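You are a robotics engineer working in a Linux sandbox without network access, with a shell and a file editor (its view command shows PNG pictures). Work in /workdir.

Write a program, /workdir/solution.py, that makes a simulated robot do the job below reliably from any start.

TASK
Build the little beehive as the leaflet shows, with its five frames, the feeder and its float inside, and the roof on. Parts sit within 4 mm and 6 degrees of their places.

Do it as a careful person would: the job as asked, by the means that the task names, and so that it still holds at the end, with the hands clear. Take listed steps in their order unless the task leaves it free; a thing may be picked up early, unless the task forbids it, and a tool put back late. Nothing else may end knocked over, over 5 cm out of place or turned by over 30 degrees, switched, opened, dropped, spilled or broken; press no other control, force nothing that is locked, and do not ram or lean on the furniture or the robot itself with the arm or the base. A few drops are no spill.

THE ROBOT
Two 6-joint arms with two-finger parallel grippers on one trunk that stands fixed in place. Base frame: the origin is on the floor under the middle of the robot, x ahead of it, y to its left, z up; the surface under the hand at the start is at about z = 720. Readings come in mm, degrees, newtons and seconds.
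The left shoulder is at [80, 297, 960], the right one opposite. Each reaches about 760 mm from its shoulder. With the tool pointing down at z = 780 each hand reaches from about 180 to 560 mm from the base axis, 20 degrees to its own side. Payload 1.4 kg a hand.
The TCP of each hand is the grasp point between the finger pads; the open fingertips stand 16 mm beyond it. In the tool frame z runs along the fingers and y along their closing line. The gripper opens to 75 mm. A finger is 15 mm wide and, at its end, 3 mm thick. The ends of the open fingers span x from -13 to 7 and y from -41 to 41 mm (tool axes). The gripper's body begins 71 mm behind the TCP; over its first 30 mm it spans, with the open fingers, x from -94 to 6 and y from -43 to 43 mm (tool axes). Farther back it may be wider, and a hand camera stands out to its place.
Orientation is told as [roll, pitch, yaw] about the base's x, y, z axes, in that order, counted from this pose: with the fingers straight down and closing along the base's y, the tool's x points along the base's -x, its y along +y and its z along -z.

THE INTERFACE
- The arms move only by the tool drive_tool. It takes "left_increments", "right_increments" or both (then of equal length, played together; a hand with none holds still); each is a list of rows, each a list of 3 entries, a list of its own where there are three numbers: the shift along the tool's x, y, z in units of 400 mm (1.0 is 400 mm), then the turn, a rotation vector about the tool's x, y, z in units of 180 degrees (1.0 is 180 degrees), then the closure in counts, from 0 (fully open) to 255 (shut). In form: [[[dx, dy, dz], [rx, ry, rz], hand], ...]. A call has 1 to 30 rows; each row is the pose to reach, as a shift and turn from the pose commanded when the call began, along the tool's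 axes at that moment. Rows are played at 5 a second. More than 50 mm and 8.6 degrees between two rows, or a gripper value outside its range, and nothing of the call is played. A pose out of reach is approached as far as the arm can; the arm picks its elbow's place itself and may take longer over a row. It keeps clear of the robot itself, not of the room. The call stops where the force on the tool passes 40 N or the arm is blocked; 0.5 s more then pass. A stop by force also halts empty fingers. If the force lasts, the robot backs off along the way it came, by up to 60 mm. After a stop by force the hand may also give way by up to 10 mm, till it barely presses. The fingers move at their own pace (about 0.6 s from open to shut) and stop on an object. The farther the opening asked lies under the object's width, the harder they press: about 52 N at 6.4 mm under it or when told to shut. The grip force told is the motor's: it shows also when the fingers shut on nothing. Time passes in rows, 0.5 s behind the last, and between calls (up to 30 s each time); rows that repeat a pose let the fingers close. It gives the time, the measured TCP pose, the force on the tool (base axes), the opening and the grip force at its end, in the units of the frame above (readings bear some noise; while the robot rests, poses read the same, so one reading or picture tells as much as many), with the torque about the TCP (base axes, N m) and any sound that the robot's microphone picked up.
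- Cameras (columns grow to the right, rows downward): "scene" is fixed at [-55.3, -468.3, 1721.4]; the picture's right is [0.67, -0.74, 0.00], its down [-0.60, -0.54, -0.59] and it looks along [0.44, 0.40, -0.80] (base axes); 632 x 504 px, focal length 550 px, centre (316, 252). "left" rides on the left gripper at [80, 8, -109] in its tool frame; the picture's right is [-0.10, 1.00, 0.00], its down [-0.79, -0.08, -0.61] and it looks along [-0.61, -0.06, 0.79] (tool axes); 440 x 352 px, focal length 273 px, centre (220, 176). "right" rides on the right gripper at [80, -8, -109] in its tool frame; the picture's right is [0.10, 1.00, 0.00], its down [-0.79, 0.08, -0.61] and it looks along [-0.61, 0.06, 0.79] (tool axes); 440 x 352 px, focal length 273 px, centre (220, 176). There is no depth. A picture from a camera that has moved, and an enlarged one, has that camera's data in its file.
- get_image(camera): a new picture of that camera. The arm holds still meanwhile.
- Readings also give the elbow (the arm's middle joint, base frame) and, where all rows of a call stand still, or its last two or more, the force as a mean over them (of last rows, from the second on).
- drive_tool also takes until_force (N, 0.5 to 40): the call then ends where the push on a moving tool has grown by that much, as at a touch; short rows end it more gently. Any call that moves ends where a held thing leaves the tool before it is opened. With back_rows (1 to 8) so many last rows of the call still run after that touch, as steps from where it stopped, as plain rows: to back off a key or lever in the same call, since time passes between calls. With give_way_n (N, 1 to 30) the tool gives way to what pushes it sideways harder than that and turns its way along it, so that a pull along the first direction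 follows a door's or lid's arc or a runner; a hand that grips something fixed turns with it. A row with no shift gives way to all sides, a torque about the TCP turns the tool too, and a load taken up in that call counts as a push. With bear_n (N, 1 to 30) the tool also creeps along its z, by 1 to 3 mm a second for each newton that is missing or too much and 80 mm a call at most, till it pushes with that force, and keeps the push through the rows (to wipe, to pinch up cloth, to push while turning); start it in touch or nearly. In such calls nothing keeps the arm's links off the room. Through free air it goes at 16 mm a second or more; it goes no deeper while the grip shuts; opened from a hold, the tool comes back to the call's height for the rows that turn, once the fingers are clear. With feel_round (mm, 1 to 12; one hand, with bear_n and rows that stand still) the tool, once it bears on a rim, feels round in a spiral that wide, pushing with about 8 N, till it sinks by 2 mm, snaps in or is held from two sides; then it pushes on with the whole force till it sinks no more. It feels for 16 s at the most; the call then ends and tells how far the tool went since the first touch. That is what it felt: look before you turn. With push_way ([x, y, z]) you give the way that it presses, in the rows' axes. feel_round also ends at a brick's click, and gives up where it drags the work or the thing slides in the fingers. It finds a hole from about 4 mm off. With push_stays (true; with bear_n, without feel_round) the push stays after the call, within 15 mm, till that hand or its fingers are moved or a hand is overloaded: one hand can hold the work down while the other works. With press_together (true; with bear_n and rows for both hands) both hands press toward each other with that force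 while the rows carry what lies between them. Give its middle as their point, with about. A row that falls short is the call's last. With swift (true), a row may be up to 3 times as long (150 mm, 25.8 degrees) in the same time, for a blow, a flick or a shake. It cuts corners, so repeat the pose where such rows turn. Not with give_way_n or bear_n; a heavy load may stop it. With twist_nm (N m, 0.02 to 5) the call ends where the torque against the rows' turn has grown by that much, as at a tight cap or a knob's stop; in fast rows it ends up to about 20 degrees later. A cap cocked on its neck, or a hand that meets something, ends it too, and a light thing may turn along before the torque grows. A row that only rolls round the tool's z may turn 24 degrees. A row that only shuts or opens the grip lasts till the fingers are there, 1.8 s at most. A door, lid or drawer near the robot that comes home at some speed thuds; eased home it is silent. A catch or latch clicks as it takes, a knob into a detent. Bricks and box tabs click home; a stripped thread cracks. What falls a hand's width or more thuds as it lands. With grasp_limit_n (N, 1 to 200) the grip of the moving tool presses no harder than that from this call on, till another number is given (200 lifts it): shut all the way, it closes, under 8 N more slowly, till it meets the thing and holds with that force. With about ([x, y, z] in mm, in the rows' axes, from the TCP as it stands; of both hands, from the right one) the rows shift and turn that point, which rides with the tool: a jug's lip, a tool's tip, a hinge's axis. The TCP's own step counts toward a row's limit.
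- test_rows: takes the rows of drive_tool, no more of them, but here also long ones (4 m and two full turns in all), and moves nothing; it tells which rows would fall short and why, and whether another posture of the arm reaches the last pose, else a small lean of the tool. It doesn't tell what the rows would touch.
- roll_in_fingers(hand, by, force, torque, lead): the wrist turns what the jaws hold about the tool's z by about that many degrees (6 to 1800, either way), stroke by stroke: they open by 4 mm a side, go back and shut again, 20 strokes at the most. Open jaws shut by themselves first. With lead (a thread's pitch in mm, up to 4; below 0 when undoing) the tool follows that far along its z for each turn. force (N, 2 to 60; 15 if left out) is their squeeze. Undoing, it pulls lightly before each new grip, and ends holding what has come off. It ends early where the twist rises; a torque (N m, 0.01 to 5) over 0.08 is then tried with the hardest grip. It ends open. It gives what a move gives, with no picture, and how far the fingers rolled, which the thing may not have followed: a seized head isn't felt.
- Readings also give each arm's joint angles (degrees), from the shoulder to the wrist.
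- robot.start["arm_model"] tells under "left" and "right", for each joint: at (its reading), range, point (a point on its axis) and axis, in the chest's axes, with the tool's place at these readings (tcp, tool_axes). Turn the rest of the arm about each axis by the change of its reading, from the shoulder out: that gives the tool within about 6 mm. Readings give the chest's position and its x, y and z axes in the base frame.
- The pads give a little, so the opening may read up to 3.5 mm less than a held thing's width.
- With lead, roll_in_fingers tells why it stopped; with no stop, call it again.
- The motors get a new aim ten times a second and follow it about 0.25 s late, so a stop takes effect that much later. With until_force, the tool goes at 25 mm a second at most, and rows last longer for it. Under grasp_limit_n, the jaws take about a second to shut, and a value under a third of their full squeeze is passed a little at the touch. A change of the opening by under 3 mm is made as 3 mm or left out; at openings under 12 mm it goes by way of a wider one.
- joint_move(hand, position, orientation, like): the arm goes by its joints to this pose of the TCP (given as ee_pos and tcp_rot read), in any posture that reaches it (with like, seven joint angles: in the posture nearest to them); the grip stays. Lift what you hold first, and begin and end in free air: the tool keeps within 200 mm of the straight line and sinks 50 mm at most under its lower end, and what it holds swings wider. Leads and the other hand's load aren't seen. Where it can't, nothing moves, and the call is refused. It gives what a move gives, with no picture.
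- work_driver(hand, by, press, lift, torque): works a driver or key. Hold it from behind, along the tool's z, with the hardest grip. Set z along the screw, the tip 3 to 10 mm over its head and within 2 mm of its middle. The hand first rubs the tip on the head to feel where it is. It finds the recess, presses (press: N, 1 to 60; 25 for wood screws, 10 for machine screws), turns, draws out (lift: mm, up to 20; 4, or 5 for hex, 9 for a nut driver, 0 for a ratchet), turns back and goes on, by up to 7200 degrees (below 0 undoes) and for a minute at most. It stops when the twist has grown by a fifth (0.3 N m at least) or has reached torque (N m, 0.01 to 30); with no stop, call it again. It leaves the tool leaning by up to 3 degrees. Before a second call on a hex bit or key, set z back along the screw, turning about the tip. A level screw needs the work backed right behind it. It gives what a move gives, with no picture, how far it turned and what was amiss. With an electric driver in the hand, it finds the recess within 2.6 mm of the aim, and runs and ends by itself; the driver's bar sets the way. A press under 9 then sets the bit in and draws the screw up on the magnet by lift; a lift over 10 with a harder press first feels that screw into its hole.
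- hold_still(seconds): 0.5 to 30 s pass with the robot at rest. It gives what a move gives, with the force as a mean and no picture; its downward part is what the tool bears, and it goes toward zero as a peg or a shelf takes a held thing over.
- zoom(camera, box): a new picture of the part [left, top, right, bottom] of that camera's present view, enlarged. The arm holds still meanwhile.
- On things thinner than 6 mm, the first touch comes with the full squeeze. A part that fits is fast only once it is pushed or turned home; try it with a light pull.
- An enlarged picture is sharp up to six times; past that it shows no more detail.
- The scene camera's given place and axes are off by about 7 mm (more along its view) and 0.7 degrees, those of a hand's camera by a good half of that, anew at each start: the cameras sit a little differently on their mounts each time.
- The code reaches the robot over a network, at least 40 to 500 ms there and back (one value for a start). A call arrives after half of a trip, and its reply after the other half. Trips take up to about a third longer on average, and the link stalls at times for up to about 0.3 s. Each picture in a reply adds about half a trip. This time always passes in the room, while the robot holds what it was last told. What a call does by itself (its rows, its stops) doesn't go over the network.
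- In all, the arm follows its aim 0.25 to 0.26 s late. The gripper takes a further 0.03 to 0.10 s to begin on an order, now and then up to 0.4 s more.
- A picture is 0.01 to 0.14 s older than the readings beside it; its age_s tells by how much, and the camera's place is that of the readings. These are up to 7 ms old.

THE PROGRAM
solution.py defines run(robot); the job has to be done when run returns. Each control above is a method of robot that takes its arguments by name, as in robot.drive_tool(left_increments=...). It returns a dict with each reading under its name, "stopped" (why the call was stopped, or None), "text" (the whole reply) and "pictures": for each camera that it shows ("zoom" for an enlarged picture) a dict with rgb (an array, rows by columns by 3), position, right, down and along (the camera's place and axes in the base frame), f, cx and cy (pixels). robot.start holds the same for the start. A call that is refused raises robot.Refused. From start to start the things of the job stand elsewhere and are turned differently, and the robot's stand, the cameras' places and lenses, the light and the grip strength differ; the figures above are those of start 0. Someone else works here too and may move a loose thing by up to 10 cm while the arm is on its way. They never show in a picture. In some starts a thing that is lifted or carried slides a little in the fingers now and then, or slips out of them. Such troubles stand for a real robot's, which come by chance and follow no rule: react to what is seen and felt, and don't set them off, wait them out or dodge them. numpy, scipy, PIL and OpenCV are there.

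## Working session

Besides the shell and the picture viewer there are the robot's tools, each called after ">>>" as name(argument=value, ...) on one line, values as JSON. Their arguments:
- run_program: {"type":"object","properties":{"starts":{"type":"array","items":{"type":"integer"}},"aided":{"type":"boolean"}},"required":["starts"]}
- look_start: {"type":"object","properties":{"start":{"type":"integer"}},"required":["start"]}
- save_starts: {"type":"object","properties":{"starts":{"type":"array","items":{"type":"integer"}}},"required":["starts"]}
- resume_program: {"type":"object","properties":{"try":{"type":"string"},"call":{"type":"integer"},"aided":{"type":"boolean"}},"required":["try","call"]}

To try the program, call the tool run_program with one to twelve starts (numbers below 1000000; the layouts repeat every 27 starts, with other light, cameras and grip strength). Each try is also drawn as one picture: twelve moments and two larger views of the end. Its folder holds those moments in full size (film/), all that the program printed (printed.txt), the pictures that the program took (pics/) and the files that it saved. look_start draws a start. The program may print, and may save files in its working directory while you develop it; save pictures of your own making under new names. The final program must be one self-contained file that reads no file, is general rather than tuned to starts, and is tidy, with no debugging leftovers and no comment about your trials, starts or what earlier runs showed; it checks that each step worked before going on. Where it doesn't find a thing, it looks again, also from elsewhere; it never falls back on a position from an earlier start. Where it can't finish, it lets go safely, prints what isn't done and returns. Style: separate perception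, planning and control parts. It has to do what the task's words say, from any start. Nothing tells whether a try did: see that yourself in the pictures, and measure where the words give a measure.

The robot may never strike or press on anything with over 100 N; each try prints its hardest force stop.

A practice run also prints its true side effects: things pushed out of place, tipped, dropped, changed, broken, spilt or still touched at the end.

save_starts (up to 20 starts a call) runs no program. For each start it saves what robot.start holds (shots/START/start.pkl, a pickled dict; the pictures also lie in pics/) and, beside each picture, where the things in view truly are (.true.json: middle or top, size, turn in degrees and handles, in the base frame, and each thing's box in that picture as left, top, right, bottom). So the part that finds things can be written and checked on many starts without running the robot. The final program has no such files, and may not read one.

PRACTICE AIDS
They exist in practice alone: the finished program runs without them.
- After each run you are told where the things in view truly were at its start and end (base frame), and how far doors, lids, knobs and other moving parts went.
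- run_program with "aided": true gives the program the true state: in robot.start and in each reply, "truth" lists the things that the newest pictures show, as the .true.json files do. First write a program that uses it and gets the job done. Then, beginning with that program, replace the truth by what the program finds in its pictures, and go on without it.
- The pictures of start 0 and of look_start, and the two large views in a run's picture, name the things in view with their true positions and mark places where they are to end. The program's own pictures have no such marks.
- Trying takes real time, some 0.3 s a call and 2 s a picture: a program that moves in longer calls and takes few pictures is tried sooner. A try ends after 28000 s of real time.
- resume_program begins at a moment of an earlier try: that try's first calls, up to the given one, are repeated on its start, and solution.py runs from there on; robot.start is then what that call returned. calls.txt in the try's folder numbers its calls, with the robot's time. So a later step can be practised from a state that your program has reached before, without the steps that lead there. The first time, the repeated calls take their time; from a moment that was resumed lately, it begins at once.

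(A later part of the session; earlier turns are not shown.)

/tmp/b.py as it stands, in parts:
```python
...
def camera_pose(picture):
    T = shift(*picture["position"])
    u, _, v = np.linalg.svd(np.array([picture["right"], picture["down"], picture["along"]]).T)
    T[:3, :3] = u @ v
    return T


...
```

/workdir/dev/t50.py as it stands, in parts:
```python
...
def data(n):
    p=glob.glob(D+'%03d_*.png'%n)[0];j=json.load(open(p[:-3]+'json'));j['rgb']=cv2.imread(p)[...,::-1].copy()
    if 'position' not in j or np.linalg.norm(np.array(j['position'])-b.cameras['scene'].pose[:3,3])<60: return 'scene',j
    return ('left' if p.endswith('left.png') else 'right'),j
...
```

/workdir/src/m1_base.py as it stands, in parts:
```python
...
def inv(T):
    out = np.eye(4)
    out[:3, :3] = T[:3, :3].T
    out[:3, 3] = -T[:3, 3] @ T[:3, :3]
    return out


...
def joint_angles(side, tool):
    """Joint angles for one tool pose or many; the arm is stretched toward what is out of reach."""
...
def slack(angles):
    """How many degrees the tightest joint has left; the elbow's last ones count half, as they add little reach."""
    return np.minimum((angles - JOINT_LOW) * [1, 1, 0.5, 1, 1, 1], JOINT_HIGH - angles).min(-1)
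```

View /workdir/v/a.png

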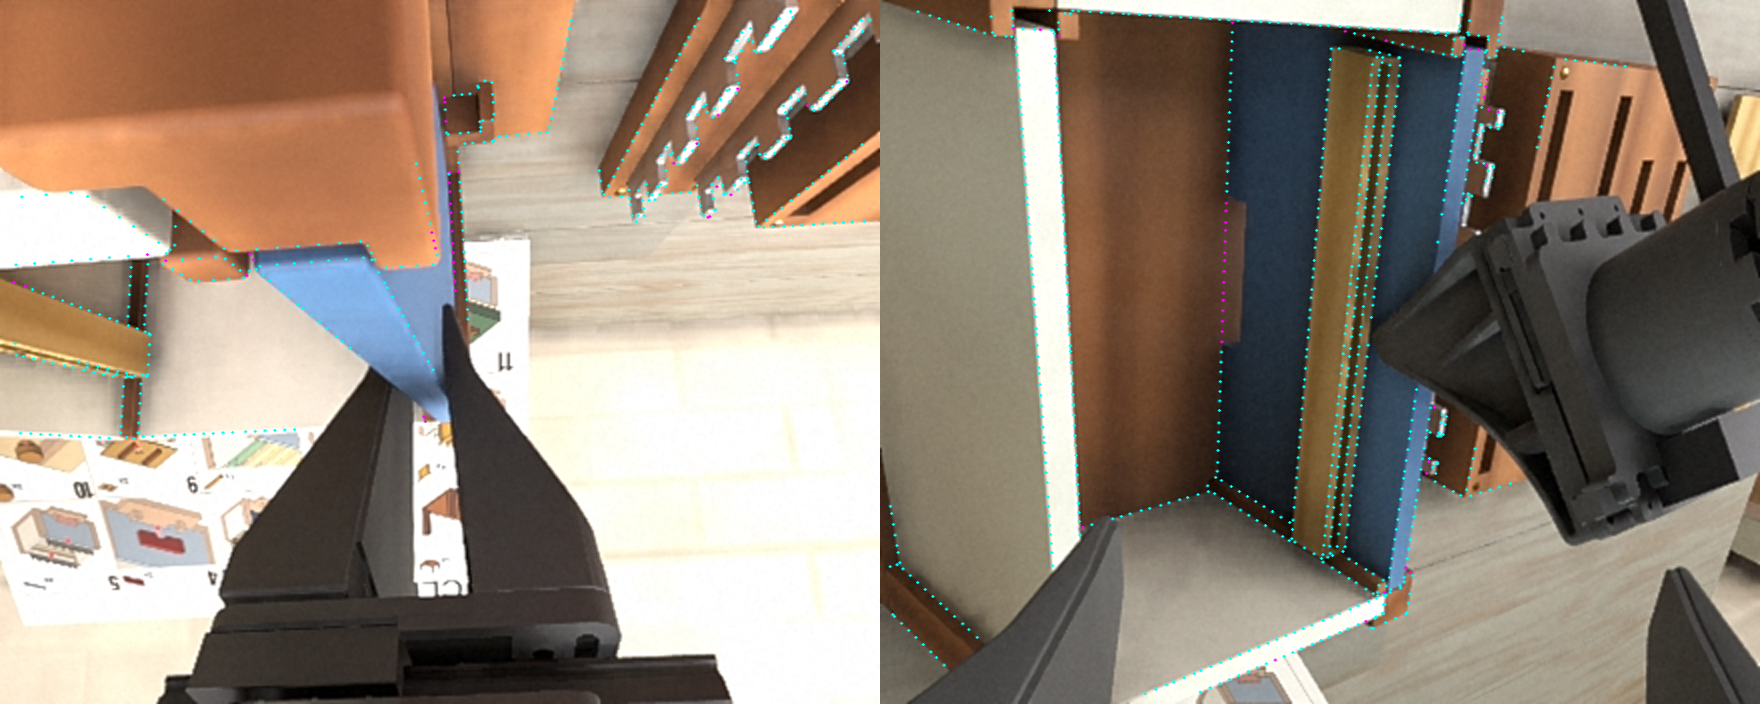

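```bash
cd /workdir/dev; export OMP_NUM_THREADS=1; timeout 550 python3 t50.py 2>&1 | grep -v moved | cut -c1-190; sed -n 71,84p ../runs/067_start1042/log.txt
```

```text
floor [410.64  42.12] -178.0407033661142 (np.float64(0.8493960655474418), np.float64(1943.0))
330 (np.float64(0.8629918904224844), np.float64(59.0)) [255.83 223.26 719.99] -117.62211105121318
333 (np.float64(0.7735450453310789), np.float64(73.0)) [255.96 223.24 719.97] -117.69056428352515
335 (np.float64(0.8359432177643081), np.float64(71.0)) [255.98 223.3  719.95] -117.71239445584122
held [[ 1.   -0.01  0.    0.6 ]
 [-0.01 -1.   -0.    0.29]
 [ 0.    0.   -1.   34.27]
 [ 0.    0.    0.    1.  ]]
342 vs entry [13.9 -4.2 22.1] [-0.6 -0.2 -1.3] in hand [0.2 0.2 0.3] [-0.  -0.  -0.2] block 0.82/44 0.00/0 0.94/1 hive 0.85 [412.9  42.3] -177.8
346 vs entry [14.7  3.3  7. ] [-0.4 -1.  -1.3] in hand [0.1 0.2 0.1] [-0.1 -0.  -0.3] block 0.82/43 0.00/0 0.00/0 hive 0.82 [412.8  42.3] -177.8
350 vs entry [14.7  4.1  7.6] [-0.3 -0.3 -1.1] in hand [0.1 0.1 0.1] [-0.2 -0.  -0.3] block 0.82/42 0.00/0 0.00/0 hive 0.83 [412.8  42.3] -177.8
354 vs entry [14.8  4.4  8. ] [-0.3 -0.3 -1.1] in hand [0.1 0.1 0.1] [-0.2 -0.1 -0.3] block 0.79/43 0.00/0 0.00/0 hive 0.83 [412.8  42.3] -177.8
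358 vs entry [14.6  4.   7.3] [-0.3 -0.4 -0.8] in hand [0.1 0.2 0.1] [-0.2 -0.1 -0.3] block 0.83/42 0.00/0 0.00/0 hive 0.83 [412.8  42.3] -177.8
362 vs entry [15.2  3.4  8.7] [-0.1 -0.5 -0.6] in hand [0.1 0.2 0. ] [-0.1 -0.1 -0.3] block 0.81/42 0.00/0 0.00/0 hive 0.83 [412.8  42.3] -177.8
366 vs entry [14.4  1.8  4.9] [ 0.8 -0.4  0.2] in hand [0.1 0.2 0.1] [-0.1 -0.2 -0.3] block 0.76/44 0.00/0 0.92/1 hive 0.80 [412.8  42.3] -177.8
370 vs entry [15.6  5.   8.2] [ 0.5  0.4 -0.5] in hand [0.2 0.2 0.1] [-0.1 -0.3 -0.3] block 0.81/43 0.00/0 0.81/2 hive 0.83 [412.7  42.3] -177.8
374 vs entry [14.6  4.6  8. ] [ 0.2  0.4 -0.5] in hand [0.2 0.2 0.1] [-0.1 -0.4 -0.3] block 0.80/41 0.00/0 0.95/1 hive 0.83 [412.7  42.3] -177.9
378 vs entry [14.   5.1  8.5] [ 0.2  0.5 -0.5] in hand [0.2 0.2 0.1] [-0.1 -0.5 -0.3] block 0.81/41 0.00/0 0.94/1 hive 0.84 [412.7  42.3] -177.9
382 vs entry [15.9  4.3  8.1] [ 0.2  0.2 -0.5] in hand [0.3 0.2 0.1] [-0.1 -0.6 -0.3] block 0.82/42 0.00/0 0.93/1 hive 0.82 [412.7  42.3] -177.9
386 vs entry [13.8  3.5  8.8] [-0.3  0.2 -0.4] in hand [0.3 0.2 0.1] [-0.  -0.6 -0.3] block 0.79/42 0.00/0 0.94/1 hive 0.84 [412.7  42.3] -177.9
391 vs entry [14.6  1.6  5.3] [0.3 0.1 0. ] in hand [0.3 0.3 0.2] [ 0.  -0.7 -0.3] block 0.78/44 0.00/0 0.94/1 hive 0.82 [412.7  42.3] -177.9
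395 vs entry [17.6  1.   2.5] [ 3.6 -6.2  3.3] in hand [4.6 0.3 2.4] [  0.1 -10.9  -0.3] block 0.81/43 0.00/0 0.00/0 hive 0.81 [412.7  42.3] -177.9
399 vs entry [23.2 -4.6  9.1] [0.2 1.3 2.6] in hand [4.8 0.3 2.7] [  0.1 -11.   -0.3] block 0.83/45 0.00/0 0.78/18 hive 0.74 [412.7  42.3] -177.8
403 vs entry [17.1 -0.5  9.1] [0.1 0.7 0.9] in hand [4.7 0.3 2.7] [  0.1 -10.9  -0.3] block 0.78/46 0.00/0 0.79/19 hive 0.79 [412.7  42.3] -177.8
407 vs entry [15.8  1.4  7.7] [0.2 0.5 0.2] in hand [4.7 0.3 2.6] [  0.1 -11.   -0.3] block 0.83/44 0.00/0 0.80/16 hive 0.81 [412.7  42.3] -177.8
412 vs entry [15.2  3.9  8. ] [ 0.1 -0.1 -0.1] in hand [4.7 0.3 2.5] [  0.1 -11.   -0.3] block 0.83/44 0.00/0 0.93/13 hive 0.82 [412.7  42.3] -177.8
416 vs entry [14.5  2.7  3.7] [ 1.   0.  -0.1] in hand [4.7 0.3 2.5] [  0.1 -11.   -0.3] block 0.67/45 0.00/0 0.83/13 hive 0.80 [412.7  42.3] -177.8
420 vs entry [15.5  3.1  3.7] [ 2.5 -2.2  0.7] in hand [6.2 0.2 3.4] [ -0.  -14.9  -0.2] block 0.86/43 0.00/0 0.00/0 hive 0.75 [412.7  42.3] -177.9
426 vs entry [15.8 -3.4 22. ] [0.2 0.3 0.1] in hand [6.1 0.2 3.4] [ -0.2 -14.9  -0.3] block 0.81/45 0.00/0 0.79/15 hive 0.75 [412.7  42.3] -177.8
430 vs entry [14.5  2.9  7.9] [-0.3 -0.  -0.6] in hand [6.1 0.2 3.4] [ -0.2 -14.8  -0.3] block 0.82/44 0.00/0 0.82/15 hive 0.77 [412.7  42.3] -177.9
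434 vs entry [14.5  3.4  7.9] [-0.2 -0.  -0.4] in hand [6.2 0.2 3.5] [ -0.2 -14.9  -0.3] block 0.83/44 0.00/0 0.82/15 hive 0.77 [412.7  42.3] -177.9
439 vs entry [14.1  4.2  8.9] [-0.1  0.3 -0.4] in hand [6.2 0.2 3.5] [ -0.2 -14.8  -0.3] block 0.83/44 0.00/0 0.76/16 hive 0.75 [412.7  42.3] -177.9
443 vs entry [12.5  2.5  3.1] [0.5 0.4 0.2] in hand [6.1 0.2 3.5] [ -0.2 -14.8  -0.3] block 0.65/44 0.00/0 0.85/12 hive 0.73 [412.7  42.3] -177.9
447 vs entry [13.6  4.2  6.4] [-0.1  2.3 -0.2] in hand [6.1 0.2 3.4] [ -0.3 -14.8  -0.3] block 0.62/45 0.00/0 0.83/16 hive 0.76 [412.7  42.3] -177.9
451 vs entry [14.1  2.8  3. ] [ 0.6 -2.8  0.6] in hand [7.9 0.3 4.5] [ -0.2 -20.5  -0.3] block 0.84/43 0.00/0 0.83/14 hive 0.72 [412.7  42.3] -177.9
455 vs entry [13.9  2.6  4.1] [ 0.8 -1.9  0. ] in hand [8.5 0.3 5.2] [ -0.1 -21.4  -0.5] block 0.80/45 0.00/0 0.64/2 hive 0.86 [411.   41.2] -178.0
459 vs entry [23.9  2.3  7.4] [-0.3 -0.  -0.1] in hand [8.7 0.3 5.3] [  0.  -21.7  -0.6] block 0.81/49 0.00/0 0.83/14 hive 0.85 [411.   41.2] -178.0
464 vs entry [18.   4.4  7.4] [-0.3 -0.3 -0.2] in hand [8.9 0.3 5.6] [  0.1 -22.   -0.6] block 0.80/46 0.00/0 0.89/14 hive 0.86 [411.   41.2] -178.0
468 vs entry [16.7  4.3  7.9] [-0.2 -0.  -0.4] in hand [9.  0.3 5.7] [  0.2 -22.   -0.6] block 0.83/50 0.00/0 0.84/13 hive 0.87 [411.   41.3] -178.0
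472 vs entry [15.5  2.3  8.2] [-0.2 -0.6 -0.3] in hand [9.  0.3 5.8] [  0.2 -22.1  -0.7] block 0.80/48 0.00/0 0.91/14 hive 0.87 [411.   41.3] -178.0
476 vs entry [14.3  3.1  9. ] [-0.1 -0.5 -0.4] in hand [9.1 0.3 5.9] [  0.2 -22.1  -0.7] block 0.76/46 0.00/0 0.90/15 hive 0.88 [411.   41.3] -178.0
480 vs entry [14.5  2.   4.9] [ 0.3 -4.2 -0.8] in hand [10.4  0.2  7.6] [  0.2 -26.7  -0.9] block 0.79/42 0.00/0 0.88/14 hive 0.88 [411.   41.3] -178.0
484 vs entry [13.2  0.8  0.8] [ 2.7 -9.4  2.1] in hand [12.8 -0.  10.5] [ -0.4 -38.2  -0.2] block 0.79/43 0.00/0 0.00/0 hive 0.83 [411.   41.3] -178.0
490 vs entry [23.9 -4.6 15.8] [ 0.1 -1.3  2.3] in hand [12.6 -0.  10.2] [ -0.5 -38.3  -0.1] block 0.75/42 0.00/0 0.00/0 hive 0.82 [411.   41.3] -178.0
495 vs entry [18.3  0.6  6. ] [-0.6  0.1  1.3] in hand [12.6 -0.1 10.2] [ -0.6 -38.3  -0.1] block 0.79/39 0.00/0 0.00/0 hive 0.85 [411.1  41.3] -178.0
499 vs entry [14.9  2.3  6.7] [-0.6  0.3  0.8] in hand [12.7 -0.1 10.2] [ -0.6 -38.3  -0.1] block 0.76/41 0.00/0 0.00/0 hive 0.85 [411.1  41.3] -178.0
503 vs entry [13.4  3.3  7.3] [-0.6  0.6  0.5] in hand [12.6 -0.1 10.2] [ -0.6 -38.3  -0.1] block 0.75/41 0.00/0 0.00/0 hive 0.86 [411.1  41.3] -178.0
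507 vs entry [13.1  3.5  7.7] [-0.7  0.6  0.6] in hand [12.6 -0.1 10.1] [ -0.5 -38.3  -0. ] block 0.76/41 0.00/0 0.00/0 hive 0.86 [411.1  41.3] -178.0
511 vs entry [12.9  4.1  6.6] [-0.5  0.4  0.3] in hand [12.6 -0.1 10.1] [ -0.6 -38.3  -0. ] block 0.78/41 0.00/0 0.00/0 hive 0.86 [411.1  41.3] -178.0
515 vs entry [11.3  3.   3.5] [0.7 1.8 0.5] in hand [12.7 -0.1 10.2] [ -0.6 -38.3  -0. ] block 0.56/41 0.00/0 0.00/0 hive 0.85 [412.4  39.3] -178.5
519 vs entry [12.1  4.3  7. ] [-0.4 -0.2  0.5] in hand [12.9 -0.1 10.9] [ -0.8 -40.8   0.2] block 0.74/39 0.00/0 0.00/0 hive 0.86 [412.4  39.3] -178.5
523 vs entry [11.9  2.8  6. ] [0.6 1.7 0.8] in hand [12.  -0.2 13.2] [ -0.6 -40.2   0.2] block 0.82/33 0.00/0 0.00/0 hive 0.85 [414.2  37.2] -179.3
528 vs entry [ 29.5 -14.1   2.6] [ 1.8 13.8 -4.5] in hand [11.  -0.2 13.9] [ -0.7 -38.8   0. ] block 0.42/29 0.00/0 0.00/0 hive 0.85 [417.9  32.8] 178.8
532 vs entry [19.4 -0.4  6.6] [-1.2  2.3  0.9] in hand [11.3 -0.2 14. ] [ -0.7 -39.1   0. ] block 0.30/35 0.00/0 0.00/0 hive 0.84 [420.1  31.4] 178.1
536 vs entry [15.3 -0.3  6.5] [-1.4  2.2  0.8] in hand [11.3 -0.2 14. ] [ -0.7 -39.1   0. ] block 0.19/37 0.00/0 0.00/0 hive 0.84 [420.2  31.4] 178.1
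540 vs entry [13.9 -0.5  8. ] [-1.4  2.5  0.5] in hand [11.3 -0.2 14. ] [ -0.7 -39.1   0. ] block 0.17/35 0.00/0 0.00/0 hive 0.85 [420.2  31.4] 178.1
544 vs entry [14.2 -0.3  7. ] [-1.7  2.5  0.5] in hand [11.3 -0.2 14. ] [ -0.7 -39.1   0. ] block 0.22/37 0.00/0 0.00/0 hive 0.84 [420.2  31.3] 178.0
548 vs entry [13.   0.3  7.6] [-1.1  2.1  0.3] in hand [11.3 -0.2 14. ] [ -0.7 -39.1   0. ] block 0.20/33 0.00/0 0.00/0 hive 0.76 [420.2  31.2] 178.0
552 vs entry [12.5 -0.9  0.9] [-0.8  2.9  0.4] in hand [11.3 -0.2 14. ] [ -0.7 -39.1   0. ] block 0.23/40 0.00/0 0.00/0 hive 0.83 [420.3  28.9] 177.6
250 plan entrance block left 39
251 watch right 0.92 best 0.90 scene 5.00
257 reach entrance block 0.2 -2.1 -1.7 0.2 0.1 0.4
259 reach entrance block -0.1 -1.4 0.6 0.1 0.1 0.3
262 in hand 11.2 -0.1 0.3 1.4 -0.1 -0.3 0.1
271 align 0.9 0.5 -1.3 0.0 -0.3 0.1 0.22
275 align 1.1 -0.3 -0.7 -0.0 -0.3 0.1 0.19
279 align 1.0 1.1 -0.8 -0.1 -0.2 -0.1 0.18
283 align -0.2 0.2 -0.6 0.1 0.2 0.0 0.16
287 pushed -0.3 -0.4 0.4 0.1 0.2 -0.0
294 choose entrance block 0.81/149 0.38/193
294 placed -0.3 -1.9 0.1 -0.5 0.1 -0.1
294 TRUE entrance block 0.4 2.1 0.3 0.0 0.0
294 == runner 1 t=601
```

```bash
cd /workdir/dev; export OMP_NUM_THREADS=1; cat > t54.py <<'E'
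from t50 import *
L=b.arms['left']
for n in [322,325,330,335,338]+list(range(342,400,4)):
    try: c,j=data(n)
    except IndexError: continue
    if c!='left': continue
    r=camera_pose(j)@inv(L.mount);q=joint_angles('left',r);print(n,r[:3,3].round(1),q.round(1),'slack %.1f'%slack(q))
print(L.errors.round(2))
E
timeout 500 python3 t54.py 2>&1 | tail -30; sed -n 95,164p ../src/m1_base.py
```

```text
322 [402.6 133.6 827.7] [-32.3  17.5 125.6   6.9 -21.4 -26.6] slack 49.4
325 [398.6 132.6 862.7] [-33.   12.  123.4  14.1 -21.9 -26.7] slack 48.7
330 [253.2 228.6 797. ] [ -9.2  10.9 139.8  35.4  -0.6 -70.5] slack 35.2
335 [248.7 229.7 753.2] [ -8.6  20.4 142.8  23.4   0.1 -68.9] slack 32.2
338 [250.3 228.4 791.5] [ -8.9  12.2 140.3  34.1   0.1 -69.1] slack 34.7
342 [390.1 162.5 794.5] [ -9.8  40.5  98.8  41.9  25.7 -10.2] slack 36.4
346 [390.4 149.9 784.2] [-11.5  42.7  97.8  40.6  26.1 -11.8] slack 35.9
350 [390.  149.9 784.9] [-11.4  42.   98.9  39.5  26.1 -12.3] slack 36.5
354 [390.2 150.5 785.6] [-11.3  41.8  99.1  39.4  26.2 -12.4] slack 36.5
358 [390.5 150.9 784.7] [-11.2  42.1  98.9  39.5  26.1 -12.6] slack 36.5
362 [390.1 152.2 785.6] [-11.   41.9  98.9  39.7  26.2 -12.6] slack 36.5
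366 [389.4 150.6 780.6] [-10.9  42.5  99.7  38.2  27.1 -13. ] slack 36.8
370 [388.4 149.4 784.9] [-11.3  40.8 101.1  37.2  26.5 -13.2] slack 37.5
374 [389.6 149.7 784.6] [-11.3  41.  100.8  37.3  26.3 -13.3] slack 37.4
378 [390.1 149.7 785.1] [-11.3  40.9 100.8  37.2  26.3 -13.3] slack 37.4
382 [388.9 151.2 784.8] [-11.1  40.8 101.1  37.3  26.3 -13.3] slack 37.5
386 [390.2 151.4 785.1] [-11.2  40.9 100.5  37.7  25.8 -13.4] slack 37.3
[[ 0.18  0.63  0.06 -5.69  0.46 -1.26]
 [ 0.   -0.18 -0.34  1.11  0.4   1.44]
 [ 0.    0.    0.   -0.05  0.12  0.16]
 [-0.22 -0.25  0.16 -0.03  0.12  0.3 ]]
    twist = twist_of(inv(A) @ B)
    return [A @ step(twist * k / count) for k in range(1, count + 1)]


def yaw_of(T):
    return np.arctan2(T[1, 0], T[0, 0]) / DEG


def on_table(x, y, yaw=0.0):
    """A pose on the table; arrays give an array of poses."""
    T = turn("z", yaw)
    T[..., 0, 3], T[..., 1, 3], T[..., 2, 3] = x, y, TABLE
    return T


def lifted(T, height):
    return shift(0, 0, height) @ T


DOWN = turn("y", 180)


def pose_from_reading(position, rpy):
    return shift(*position) @ turn("z", rpy[2]) @ turn("y", rpy[1]) @ turn("x", rpy[0]) @ DOWN


# The arm: each joint as (offset from the one before, axis); the fingers lie beside the roll axis.
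UPPER_ARM, FOREARM, ELBOW_OFFSET, WRIST, HAND, HAND_OFFSET = 264.0, 245.0, 60.0, 73.9, 166.5, 44.0
JOINTS = (((0, 0, 0), "z"), ((20, 0, 0), "y"), ((0, 0, UPPER_ARM), "y"),
          ((-ELBOW_OFFSET, 0, FOREARM), "y"), ((0, 0, WRIST), "x"), ((0, 0, 0), "z"))
SHOULDER = {"left": np.array([60.0, 300.0, 960.0]), "right": np.array([60.0, -300.0, 960.0])}
JOINT_LOW = np.array([-110.0, -88.0, 26.0, -88.0, -88.0, -118.0])
JOINT_HIGH = np.array([110.0, 118.0, 175.0, 88.0, 88.0, 118.0])


def link_poses(base, angles):
    """The poses of the six links and, last, of the tool."""
    poses = [base]
    for (offset, axis), angle in zip(JOINTS, angles):
        poses.append(poses[-1] @ shift(*offset) @ turn(axis, angle))
    return poses[1:] + [poses[-1] @ shift(HAND_OFFSET, 0, HAND)]


def tool_at(side, angles):
    return link_poses(shift(*SHOULDER[side]), angles)[-1]


def joint_angles(side, tool):
    """Joint angles for one tool pose or many; the arm is stretched toward what is out of reach."""
    across, fingers, position = (np.moveaxis(tool[..., :3, k], -1, 0) for k in (0, 2, 3))
    x, y, z = (position[k] - HAND * fingers[k] - HAND_OFFSET * across[k] - SHOULDER[side][k] for k in range(3))
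    pan = np.arctan2(y, x)
    cos, sin = np.cos(pan), np.sin(pan)
    swing = np.arcsin(np.clip(sin * fingers[0] - cos * fingers[1], -1, 1))
    pitch = np.arctan2(cos * fingers[0] + sin * fingers[1], fingers[2]) % (2 * np.pi)
    out = np.hypot(x, y) - JOINTS[1][0][0] - WRIST * np.sin(pitch)
    up = z - WRIST * np.cos(pitch)
    lower = np.hypot(FOREARM, ELBOW_OFFSET)
    bend = np.arccos(np.clip((out ** 2 + up ** 2 - UPPER_ARM ** 2 - lower ** 2) / (2 * UPPER_ARM * lower), -1, 1))
    lift = np.arctan2(out, up) - np.arctan2(lower * np.sin(bend), UPPER_ARM + lower * np.cos(bend))
    elbow = bend + np.arctan2(ELBOW_OFFSET, FOREARM)
    radial, sideways = cos * across[0] + sin * across[1], cos * across[1] - sin * across[0]
    roll = np.arctan2(np.cos(swing) * sideways + np.sin(swing) * (np.sin(pitch) * radial + np.cos(pitch) * across[2]),
                      np.cos(pitch) * radial - np.sin(pitch) * across[2])
    return np.stack([pan, lift, elbow, pitch - lift - elbow, swing, roll], -1) / DEG


def slack(angles):
    """How many degrees the tightest joint has left; the elbow's last ones count half, as they add little reach."""
    return np.minimum((angles - JOINT_LOW) * [1, 1, 0.5, 1, 1, 1], JOINT_HIGH - angles).min(-1)
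```

```bash
cd /workdir/dev; export OMP_NUM_THREADS=1; cat fake.py | head -60; cat ../src/ma_scout.py
```

```text
"fake.py 'seeds': whole job on a kinematic robot with perfect sight; seeds <14 are real layouts, others mixed at random"
from lab import *
import m5_search,m9_hand
LAY={0:(475,370,(484,187,179),(434,-365,111),(557,755,158),(309,352,83),(348,-11,87),(317,80)),
1:(525,220,(493,47,-81),(501,-523,0),(494,624,47),(337,242,118),(354,-188,128),(379,-272)),
2:(475,370,(422,183,97),(467,-373,83),(513,765,152),(291,600,76),(291,-266,68),(279,21)),
3:(425,320,(405,141,170),(469,-437,159),(574,742,25),(230,274,112),(276,-260,18),(224,-64)),
4:(425,320,(440,144,-95),(507,-397,149),(474,719,162),(240,375,27),(282,-68,34),(243,-163)),
5:(375,170,(312,15,-86),(446,-585,10),(442,559,63),(193,360,149),(247,-288,90),(489,-77)),
7:(475,170,(466,-29,178),(459,-542,93),(500,566,128),(296,374,107),(285,4,83),(375,-320)),
8:(375,220,(419,46,-100),(261,-518,100),(373,632,35),(186,230,114),(215,-296,151),(189,-32)),
10:(525,220,(539,45,-83),(533,-466,173),(456,598,8),(321,324,87),(335,-220,65),(343,103)),
11:(475,270,(470,98,-95),(393,-457,67),(458,654,38),(276,157,50),(378,-124,101),(311,-133)),
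12:(425,320,(377,170,-18),(428,-424,152),(415,719,64),(255,539,88),(319,-147,-1),(294,-18)),
13:(375,320,(372,140,-88),(400,-424,116),(331,718,96),(205,145,99),(262,-97,132),(232,-186))}
MORE={18:(475,320,(398,175,0),(505,-421,60),(502,695,168),(550,560,4),(301,-84,58),(330,-20))}
def lay_out(b,seed):
    if seed==1018: LAY[18]=MORE[18];r=lay_out(b,18);del LAY[18];return r
    rng=np.random.default_rng(seed);K=list(LAY)
    X,Y=LAY[seed][:2] if seed in LAY else (rng.choice([375,375,425,475,525]),rng.choice([170,220,270,320,370]))
    put=lambda n,*p:b.put(b.things[n],None,on_table(*p),spread(.1,.1))
    put('runner rack',X,Y);put('wall rack',X,Y+83.1);put('frame rack',X+30,Y-342.3)
    for j,n in enumerate(LOOSE):
        for _ in range(999):
            if seed in LAY: put(n,*LAY[seed][2+j]);break
            L=LAY[rng.choice(K)];p=L[2+j];b.things[n].lost=True;O=bystanders(b,None);s=(6,6) if n=='floor' else (10,40)
            put(n,p[0]-L[0]+X+rng.normal()*s[0],p[1]-L[1]+Y+rng.normal()*s[1],p[2]+rng.normal()*3+180*rng.integers(2) if n=='floor' else rng.uniform(0,180))
            P=moved(b.things[n].pose,SKIN[b.things[n].shape])[:,:2]
            if min(ground_distance(P,o).min() for o in O)>(3 if n=='floor' else 20) and b.things[n].middle[0]>max(182,X-206) and P[:,0].min()>X-245 and (n=='floor' or min(np.linalg.norm(b.things[n].middle[:2]-SHOULDER[k][:2]) for k in SIDES)<685): break
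    return X,Y
class FakeFit:
    pictures=[None]
    def denies(s,t): return False
    def shows(s,t): return True
    def seen(s,t): return .9,99
class Fake:
    class Refused(Exception): pass
    def __init__(s,start): s.start=start;s.n=0;s.cmd={k:tool_reading(start,k) for k in SIDES};s.open={k:75. for k in SIDES};s.truth=[];s.hits={}
    def drive_tool(s,**a):
        s.n+=1;side='left' if 'left_increments' in a else 'right';rows=a[side+'_increments'];c0=last=s.cmd[side];b=s.B.belief;arm=b.arms[side];h=s.B.hands[side];old=arm.reading
        assert 1<=len(rows)<=30
        for r in rows:
            T=c0@step(np.r_[np.array(r[0])*400,np.array(r[1])*np.pi]);d,an=gap(last,T);assert d<50 and an<8.6,(d,an);last=T
            if d>1:
                arm.reading=T;arm.refresh();sp=h.space();sl=slack(joint_angles(side,T))
                if sl<-.5: s.hit('limit',sl)
                if clearance(moved(T,sp.bare_hand),TRUNK,5)<0: s.hit('body',clearance(moved(T,sp.bare_hand),TRUNK,5))
                if clearance(sp.points(arm.pose),sp.other_arm,50)<47: s.hit('ARM',clearance(sp.points(arm.pose),sp.other_arm,50)-47)
                if h.load is not None and h.load.corners[:,2].min()<TABLE+3 and room_to_ends(b,h.load.corners)<5: s.hit('END',room_to_ends(b,h.load.corners))
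                if not(h.closure==255 and h.load is None):
                    v=sp.room(arm.pose,1) if h.load is None else min(clearance(sp.points(arm.pose),sp.fixed[1:],1)+(0 if d>15 else 30),clearance(sp.points(arm.pose),sp.other_arm,1))
                    if v<-2.5: s.hit(blame(b,sp,arm.pose),v)
        s.cmd[side]=arm.reading=last;arm.refresh();want=75*(1-rows[-1][2]/255)
        if h.load is not None and want<1: want=s.open[side]
        elif want<1:
            K=b.known();w=s.open[side]/2;sh=[(t.shape,t.pose) for t in K];P=[[moved(arm.pose,(x,g*w,z)) for x in(-5,0,5) for z in(2,8,12,15)] for g in(-1,1)]
            want=max(0,2*w-sum(min(cast(sh,p,-g*arm.pose[None,:3,1])[0][0] for p in Q) for g,Q in zip((-1,1),P))-.8)
            if want>2 and s.plan_w: want=s.plan_w-.8
        arm.reading=old;arm.refresh();s.open[side]=want
        R=(last@inv(DOWN))[:3,:3];rpy=np.array([np.arctan2(R[2,1],R[2,2]),-np.arcsin(R[2,0]),np.arctan2(R[1,0],R[0,0])])/DEG
from m9_hand import *

# ======================================================================================
# Control 2: moving the cameras, to find things and to learn the arms' errors
# ======================================================================================


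def bearing_from(side, target):
    return np.arctan2(*(target - SHOULDER[side])[1::-1]) / DEG


class Scout:
    # Spots (x, y) of the bench that the left hand searches; the right hand takes their mirror images.
    LOOKOUTS = ((420, 350), (430, 680), (400, 60), (240, 400), (240, 80), (520, 200))

    def __init__(self, belief, eyes, hands):
        self.belief, self.eyes, self.hands = belief, eyes, hands
        self.elbow_room = Space.ARM_GAP + 17

    def park(self, side):
        if self.hands[side].load is None and gap(self.hands[side].pose, PARKED[side])[0] > 30:
            self.hands[side].travel(PARKED[side])

    def _go_to_first(self, side, tools, keep_off=()):
        """Takes a hand to the first of these poses that is well clear, also of some more shapes; tells whether there was one."""
        hand = self.hands[side]
        space, tries = hand.space(), 0
        for tool in tools:
            points = space.points(tool)
            clear = clearance(points, space.fixed, 30) >= 30 and clearance(points, keep_off, self.elbow_room) >= self.elbow_room
            if tries < 12 and clear and space.room(tool) > 17:
                if tool is hand.pose:
                    return True
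                tries += 1
                if space.route(hand.pose, tool):
                    with contextlib.suppress(Blocked):
                        hand.travel(tool)
                        return True
        return False

    def turn_to(self, side, target, distance, elevation, bearing=None):
        """Points a hand's camera at a place; tells whether it could."""
        return self._go_to_first(side, viewpoints(self.belief, side, target, distance, elevation, bearing)[:150])

    def search(self, camera, wanted, around=None):
        """Takes a picture, corrects the belief by it, and searches it for those of the wanted things that are lost."""
        picture = self.eyes.take(camera, around)
        self.eyes.explain([picture])
        for thing in wanted:
            if thing.lost:
                self.eyes.find(picture, thing)

    def confirm(self, thing, side=None, elevation=60, aside=0):
        """Looks at a thing from near by; a loose thing that doesn't show there is lost again."""
        side = side or SIDES[int(thing.middle[1] < 0)]
        distance = 300 if thing.name in SMALL else 380
        if self.turn_to(side, thing.middle, distance, elevation - 15 * thing.fallen, bearing_from(side, thing.middle) + aside):
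            picture = self.eyes.take(side)
            if self.belief.family(thing) == [self.belief.things["floor"]]:
                self.eyes.settle_front(picture, thing)
            if self.eyes.explain([picture], [thing]).denies(self.belief.family(thing)):
                self.belief.lose(thing)
                self.eyes.find(picture, thing)
            if thing.fallen and not thing.lost:  # only an enlarged picture tells which way up it lies
                picture = self.eyes.take(side, surrounds(thing, 25))
                self.belief.lose(thing)
                thing.fallen = not self.eyes.find(picture, thing)

    def locate(self, wanted):
        """Searches for lost things: with the fixed camera, then with the hands' cameras from ever other places."""
        unsure = [thing for thing in wanted if thing.lost]
        free = [side for side in SIDES if self.hands[side].load is None]
        for side in free:
            self.park(side)
        views = [("scene", None, 0)] + [(side, np.array([x, y * (1 if side == "left" else -1), TABLE + 20.0]), aside)
                                        for aside in (0, 60, -60) for x, y in self.LOOKOUTS for side in free]
        for camera, spot, aside in views:
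            if spot is None or self.turn_to(camera, spot, 400, 62, bearing_from(camera, spot) + aside):
                self.search(camera, unsure)
            for thing in list(unsure):
                if not thing.lost:
                    self.confirm(thing, None if len(free) == 2 else free[0])
                    if not thing.lost:
                        unsure.remove(thing)
            if not unsure:
                return
        raise Lost("can't find: " + ", ".join(thing.name for thing in unsure))

    def _keep(self, camera, around=None):
        """A picture that has corrected the belief and stays of use when its camera has moved on."""
        picture = self.eyes.take(camera, around)
        self.eyes.explain([picture])
        picture.camera = Standpoint(picture.camera)
        return picture

    def trace(self, thing, likely):
        """Searches for a large part that has fallen, in pictures from ever more sides."""
        spot = np.r_[thing.middle[:2], TABLE + 40]
        nearer = SIDES[int(spot[1] < 0)]
        for side in SIDES:
            self.park(side)
        pictures = [self._keep("scene", spot + 170 * np.array([(1, 1, 0.3), (-1, -1, -0.3), (1, -1, 0), (-1, 1, 0)]))]
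        for side, distance, aside in ((nearer, 400, 60), (nearer, 520, 100), (other_side(nearer), 520, 40)):
            self.park(other_side(side))
            self.hands[side].grip(75)
            for elevation, bearing in ((80, 0), (50, aside), (50, -aside)):
                if self.turn_to(side, spot, distance, elevation, bearing_from(side, spot) + bearing):
                    pictures.append(self._keep(side))
            if Tumble(self.belief, thing, pictures, surroundings(self.belief)[1:]).find(self.eyes, likely):
                log("NOTE traced", thing.name, thing.middle, "tilt %.0f" % (np.arccos(thing.pose[2, 2]) / DEG))
                return
        raise Lost(f"can't find the {thing.name}")

    def survey(self):
        """Finds everything, then looks from more sides till both arms' errors are well known."""
        things = self.belief.things
        for stage in STAGES:
            self.locate([things[name] for name in stage])
        for side, rack in (("left", "wall rack"), ("right", "frame rack")):
            self.park(other_side(side))
            for name, elevation, aside in (("floor", 70, 60), (rack, 50, -50), ("floor", 45, -30)):
                self.confirm(things[name], side, elevation, aside)
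        self.park("right")
        self.eyes.measure_platform()

    def watch(self, side, stage, keep_off):
        """Sets a hand where its camera best sees a part go in, out of the way of these shapes; else parks it."""
        hand = self.hands[side]
        hand.grip(75)
        tools = viewpoints(self.belief, side, stage.middle, 400, 35)
        for corner in HAND_CORNERS[::3]:
            places = (tools @ np.r_[corner, 1])[:, :3]
            apart = [shape.distance(moved(inv(T), places)) for shape, T in keep_off + hand.space().other_arm]
            tools = tools[np.min(apart, axis=0) > self.elbow_room]
        tools = list(tools[::max(1, len(tools) // 160)])
        ratings = [stage.vagueness((tool @ hand.model.mount)[:3, 3]) for tool in tools]
        uv, depth = self.eyes.picture_from(side, self.eyes.lenses[side]).project(stage.middle)
        if 300 < depth < 560 and np.abs(uv - (220, 100)).max() < 65:
            tools, ratings = tools + [hand.pose], ratings + [0.8 * stage.vagueness(hand.model.camera.pose[:3, 3])]
        if self._go_to_first(side, [tools[k] for k in np.argsort(ratings)], keep_off):
            log("watch", side, "%.2f best %.2f scene %.2f" % (stage.vagueness(hand.model.camera.pose[:3, 3]), min(ratings), stage.vagueness(self.belief.cameras["scene"].pose[:3, 3])))
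            return True
        self.park(side)
        return False
```

```bash
cd /workdir; python3 - <<'E'
import glob,os,json
D='runs/066_start1042/'
calls=[l.split()[-1] for l in open(D+'calls.txt')]
pics=sorted((int(os.path.basename(p)[:3]),p) for p in glob.glob(D+'pics/*.png'))[3:]
k=0;out=[]
for i,c in enumerate(calls[:310],1):
    if c=='drive_tool': out.append('d')
    else:
        n,p=pics[k];k+=1;out.append(f'[{i}:{os.path.basename(p)[:-4]}]')
print(' '.join(out))
E
sed -n 1,70p runs/067_start1042/log.txt | cut -c1-150; nproc
```

```text
d d [3:004_scene] d [5:007_right] d [7:010_left] d [9:013_left] d [11:015_right] d [13:018_left] d [15:020_right] d [17:023_left] d [19:025_left] d d d [23:031_scene] d [25:033_right] d [27:036_left] d [29:038_left] d [31:041_left] d d [34:045_scene] d [36:048_left] d [38:051_right] d [40:053_right] d [42:056_left] d [44:058_right] d [46:061_left] d [48:063_left] d [50:066_right] d d [53:070_left] d [55:072_left] d [57:074_left] d d [60:078_right] d d [63:082_right] d [65:084_right] d [67:087_scene] d d [70:091_left] d d [73:094_left] d [75:096_left] d d d d d d d [83:105_left] d d d [87:110_left] d d [90:113_left] d d [93:116_left] d d [96:120_left] [97:121_zoom] [98:122_zoom] d [100:124_left] [101:125_zoom] d [103:128_left] [104:129_zoom] d [106:131_left] [107:132_zoom] d [109:134_left] [110:135_zoom] d [112:137_left] [113:138_zoom] d [115:140_left] [116:141_zoom] d [118:144_left] [119:145_zoom] d [121:147_left] [122:148_zoom] d [124:151_left] [125:152_zoom] d [127:154_left] [128:155_zoom] [129:156_zoom] d d d d [134:162_left] d d [137:165_left] d d [140:168_left] d d [143:172_left] [144:173_zoom] [145:174_zoom] d [147:176_left] [148:177_zoom] d [150:179_left] [151:180_zoom] d [153:182_left] [154:183_zoom] d [156:185_left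] [157:186_zoom] d [159:189_left] [160:190_zoom] d [162:192_left] [163:193_zoom] d [165:195_left] [166:196_zoom] [167:197_zoom] d d d d [172:203_left] d d [175:206_left] d d [178:209_left] d d [181:212_left] [182:213_zoom] [183:214_zoom] d d [186:218_left] [187:219_zoom] [188:220_zoom] d [190:222_left] [191:223_zoom] d [193:225_left] [194:226_zoom] d [196:228_left] [197:229_zoom] d [199:231_left] [200:232_zoom] d [202:234_left] [203:235_zoom] d [205:237_left] [206:238_zoom] d [208:240_left] [209:241_zoom] d [211:244_left] [212:245_zoom] [213:246_zoom] d d d [217:251_left] d d [220:254_left] d [222:256_left] d d d d d d d d d d d d d d d d d d d d d d d d [247:282_left] d d d [251:287_left] d d [254:290_left] d d [257:293_left] d d [260:296_left] [261:297_zoom] [262:298_zoom] d [264:300_left] [265:301_zoom] d [267:303_left] [268:304_zoom] d [270:306_left] [271:307_zoom] d [273:309_left] [274:310_zoom] d [276:313_left] [277:314_zoom] d [279:316_left] [280:317_zoom] d [282:319_left] [283:320_zoom] d [285:322_left] [286:323_zoom] d [288:325_left] [289:326_zoom] [290:327_zoom] d d [293:330_left] d d [296:333_left] d [298:335_left] d d [301:338_left] d d [304:342_left] [305:343_zoom] [306:344_zoom] d [308:346_left] [309:347_zoom] [310:348_zoom]
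0 == start t=0
19 front 61.3 28.0
54 front 74.3 36.2
58 front 76.0 30.4
61 front 73.9 54.9
66 front 62.7 33.3
68 survey floor 10/-0; wall rack 10/0; runner rack 10/0; frame rack 5/-0; crown board 10/0; entrance block 11/-0; float 6/-1;
68 == end wall 1 t=172
68 site 4 372.0 56.0 -105.2 ['cork']
68 aside cork right 192 323.4 -225.0
75 reach cork -1.3 0.8 -0.5 0.1 -0.0 -0.2
78 in hand 31.9 -1.7 0.3 -0.3 -0.0 0.4 -0.0
91 reach floor -0.0 0.5 -0.5 -0.0 0.1 -0.2
105 slid floor -2.1 -0.1 0.0 -0.0 -0.0 0.5
105 plan end wall 1 left 7
107 watch right 0.69 best 0.68 scene 0.80
113 reach end wall 1 -1.2 -0.8 -1.2 0.1 -0.4 0.2
115 reach end wall 1 -0.1 -0.7 0.6 0.1 -0.2 0.3
118 in hand 9.3 0.3 -0.1 0.8 0.0 -0.6 0.1
126 align -2.0 -0.6 -1.1 0.2 0.4 0.1 0.20
129 align -0.0 -2.2 -0.3 -0.0 -0.2 0.0 0.20
132 align -0.4 1.1 -1.6 0.2 -0.1 0.1 0.20
135 align 0.5 0.4 1.0 0.1 -0.3 0.0 0.19
138 pushed 0.1 0.1 109.5 0.1 -0.5 -0.5
141 align 1.8 -0.5 -0.3 -0.0 -0.2 -0.3 0.21
144 align 0.8 0.1 -0.4 -0.0 0.0 -0.4 0.19
147 down 1.5 0.1 0.5 -0.1 -0.3 -0.4
151 choose end wall 1 0.79/323 0.81/328
151 placed 1.4 -0.1 0.0 -0.0 -0.1 -0.0
151 TRUE end wall 1 -0.2 2.1 -0.2 0.0 0.0
151 == end wall 2 t=347
151 plan end wall 2 left 6
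152 watch right 0.53 best 0.53 scene 1.75
158 reach end wall 2 -0.9 0.4 -0.5 -0.2 -0.0 -0.3
161 in hand 9.3 -1.1 0.1 0.4 -0.1 0.6 -0.0
169 moved floor 1 0.71/208 -> 0.87/206
169 align -1.4 -0.9 1.1 -0.0 -0.1 -0.0 0.26
172 align -0.3 -1.0 0.4 0.0 0.0 -0.0 0.22
175 pushed 0.5 -0.0 108.0 0.2 -0.2 0.0
178 align 0.7 0.1 -1.0 0.1 0.4 0.3 0.18
181 down 1.8 -0.2 0.3 0.0 -0.1 0.1
185 choose end wall 2 0.82/325 0.83/324
185 placed 1.6 0.1 0.1 0.1 -0.2 0.2
185 TRUE end wall 2 0.4 1.2 -0.2 1.0 0.0
185 == back wall t=408
185 plan back wall left 71
186 watch right 0.48 best 0.48 scene 1.92
192 reach back wall 0.1 0.4 -0.5 -0.1 0.1 -0.1
195 in hand 9.6 0.5 -0.2 -0.3 -0.1 -0.4 0.0
203 align -0.5 -0.5 0.8 -0.0 0.1 -0.3 0.24
206 pushed 0.2 0.7 106.5 0.2 -0.1 -0.3
209 align 0.1 0.2 2.4 0.1 -0.1 -0.0 0.20
212 align 0.3 0.4 -0.1 0.1 -0.1 -0.1 0.18
215 down 0.3 0.2 0.2 0.1 -0.0 -0.1
219 choose back wall 0.86/837 0.86/841
219 placed 0.1 -0.0 0.1 0.1 0.0 0.1
219 TRUE back wall 0.2 -0.8 -0.2 0.0 0.0
219 == front wall t=472
219 plan front wall left 2
220 watch right 0.81 best 0.80 scene 2.33
226 reach front wall -0.3 -1.3 1.0 0.1 0.2 -0.1
229 in hand 9.6 -0.5 0.4 1.4 0.4 0.3 -0.0
237 align 0.3 -0.7 0.4 -0.4 -0.1 -0.1 0.17
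240 pushed 0.1 0.3 107.5 -0.0 -0.1 0.1
243 align -0.6 -0.2 0.8 -0.2 0.0 0.0 0.25
246 down -0.3 -0.2 0.0 -0.1 -0.0 -0.0
250 choose front wall 0.79/699 0.79/696
250 placed -0.5 -0.5 -0.1 0.0 -0.1 -0.0
250 TRUE front wall 1.1 0.3 -0.2 0.0 0.0
250 == entrance block t=538
2
```

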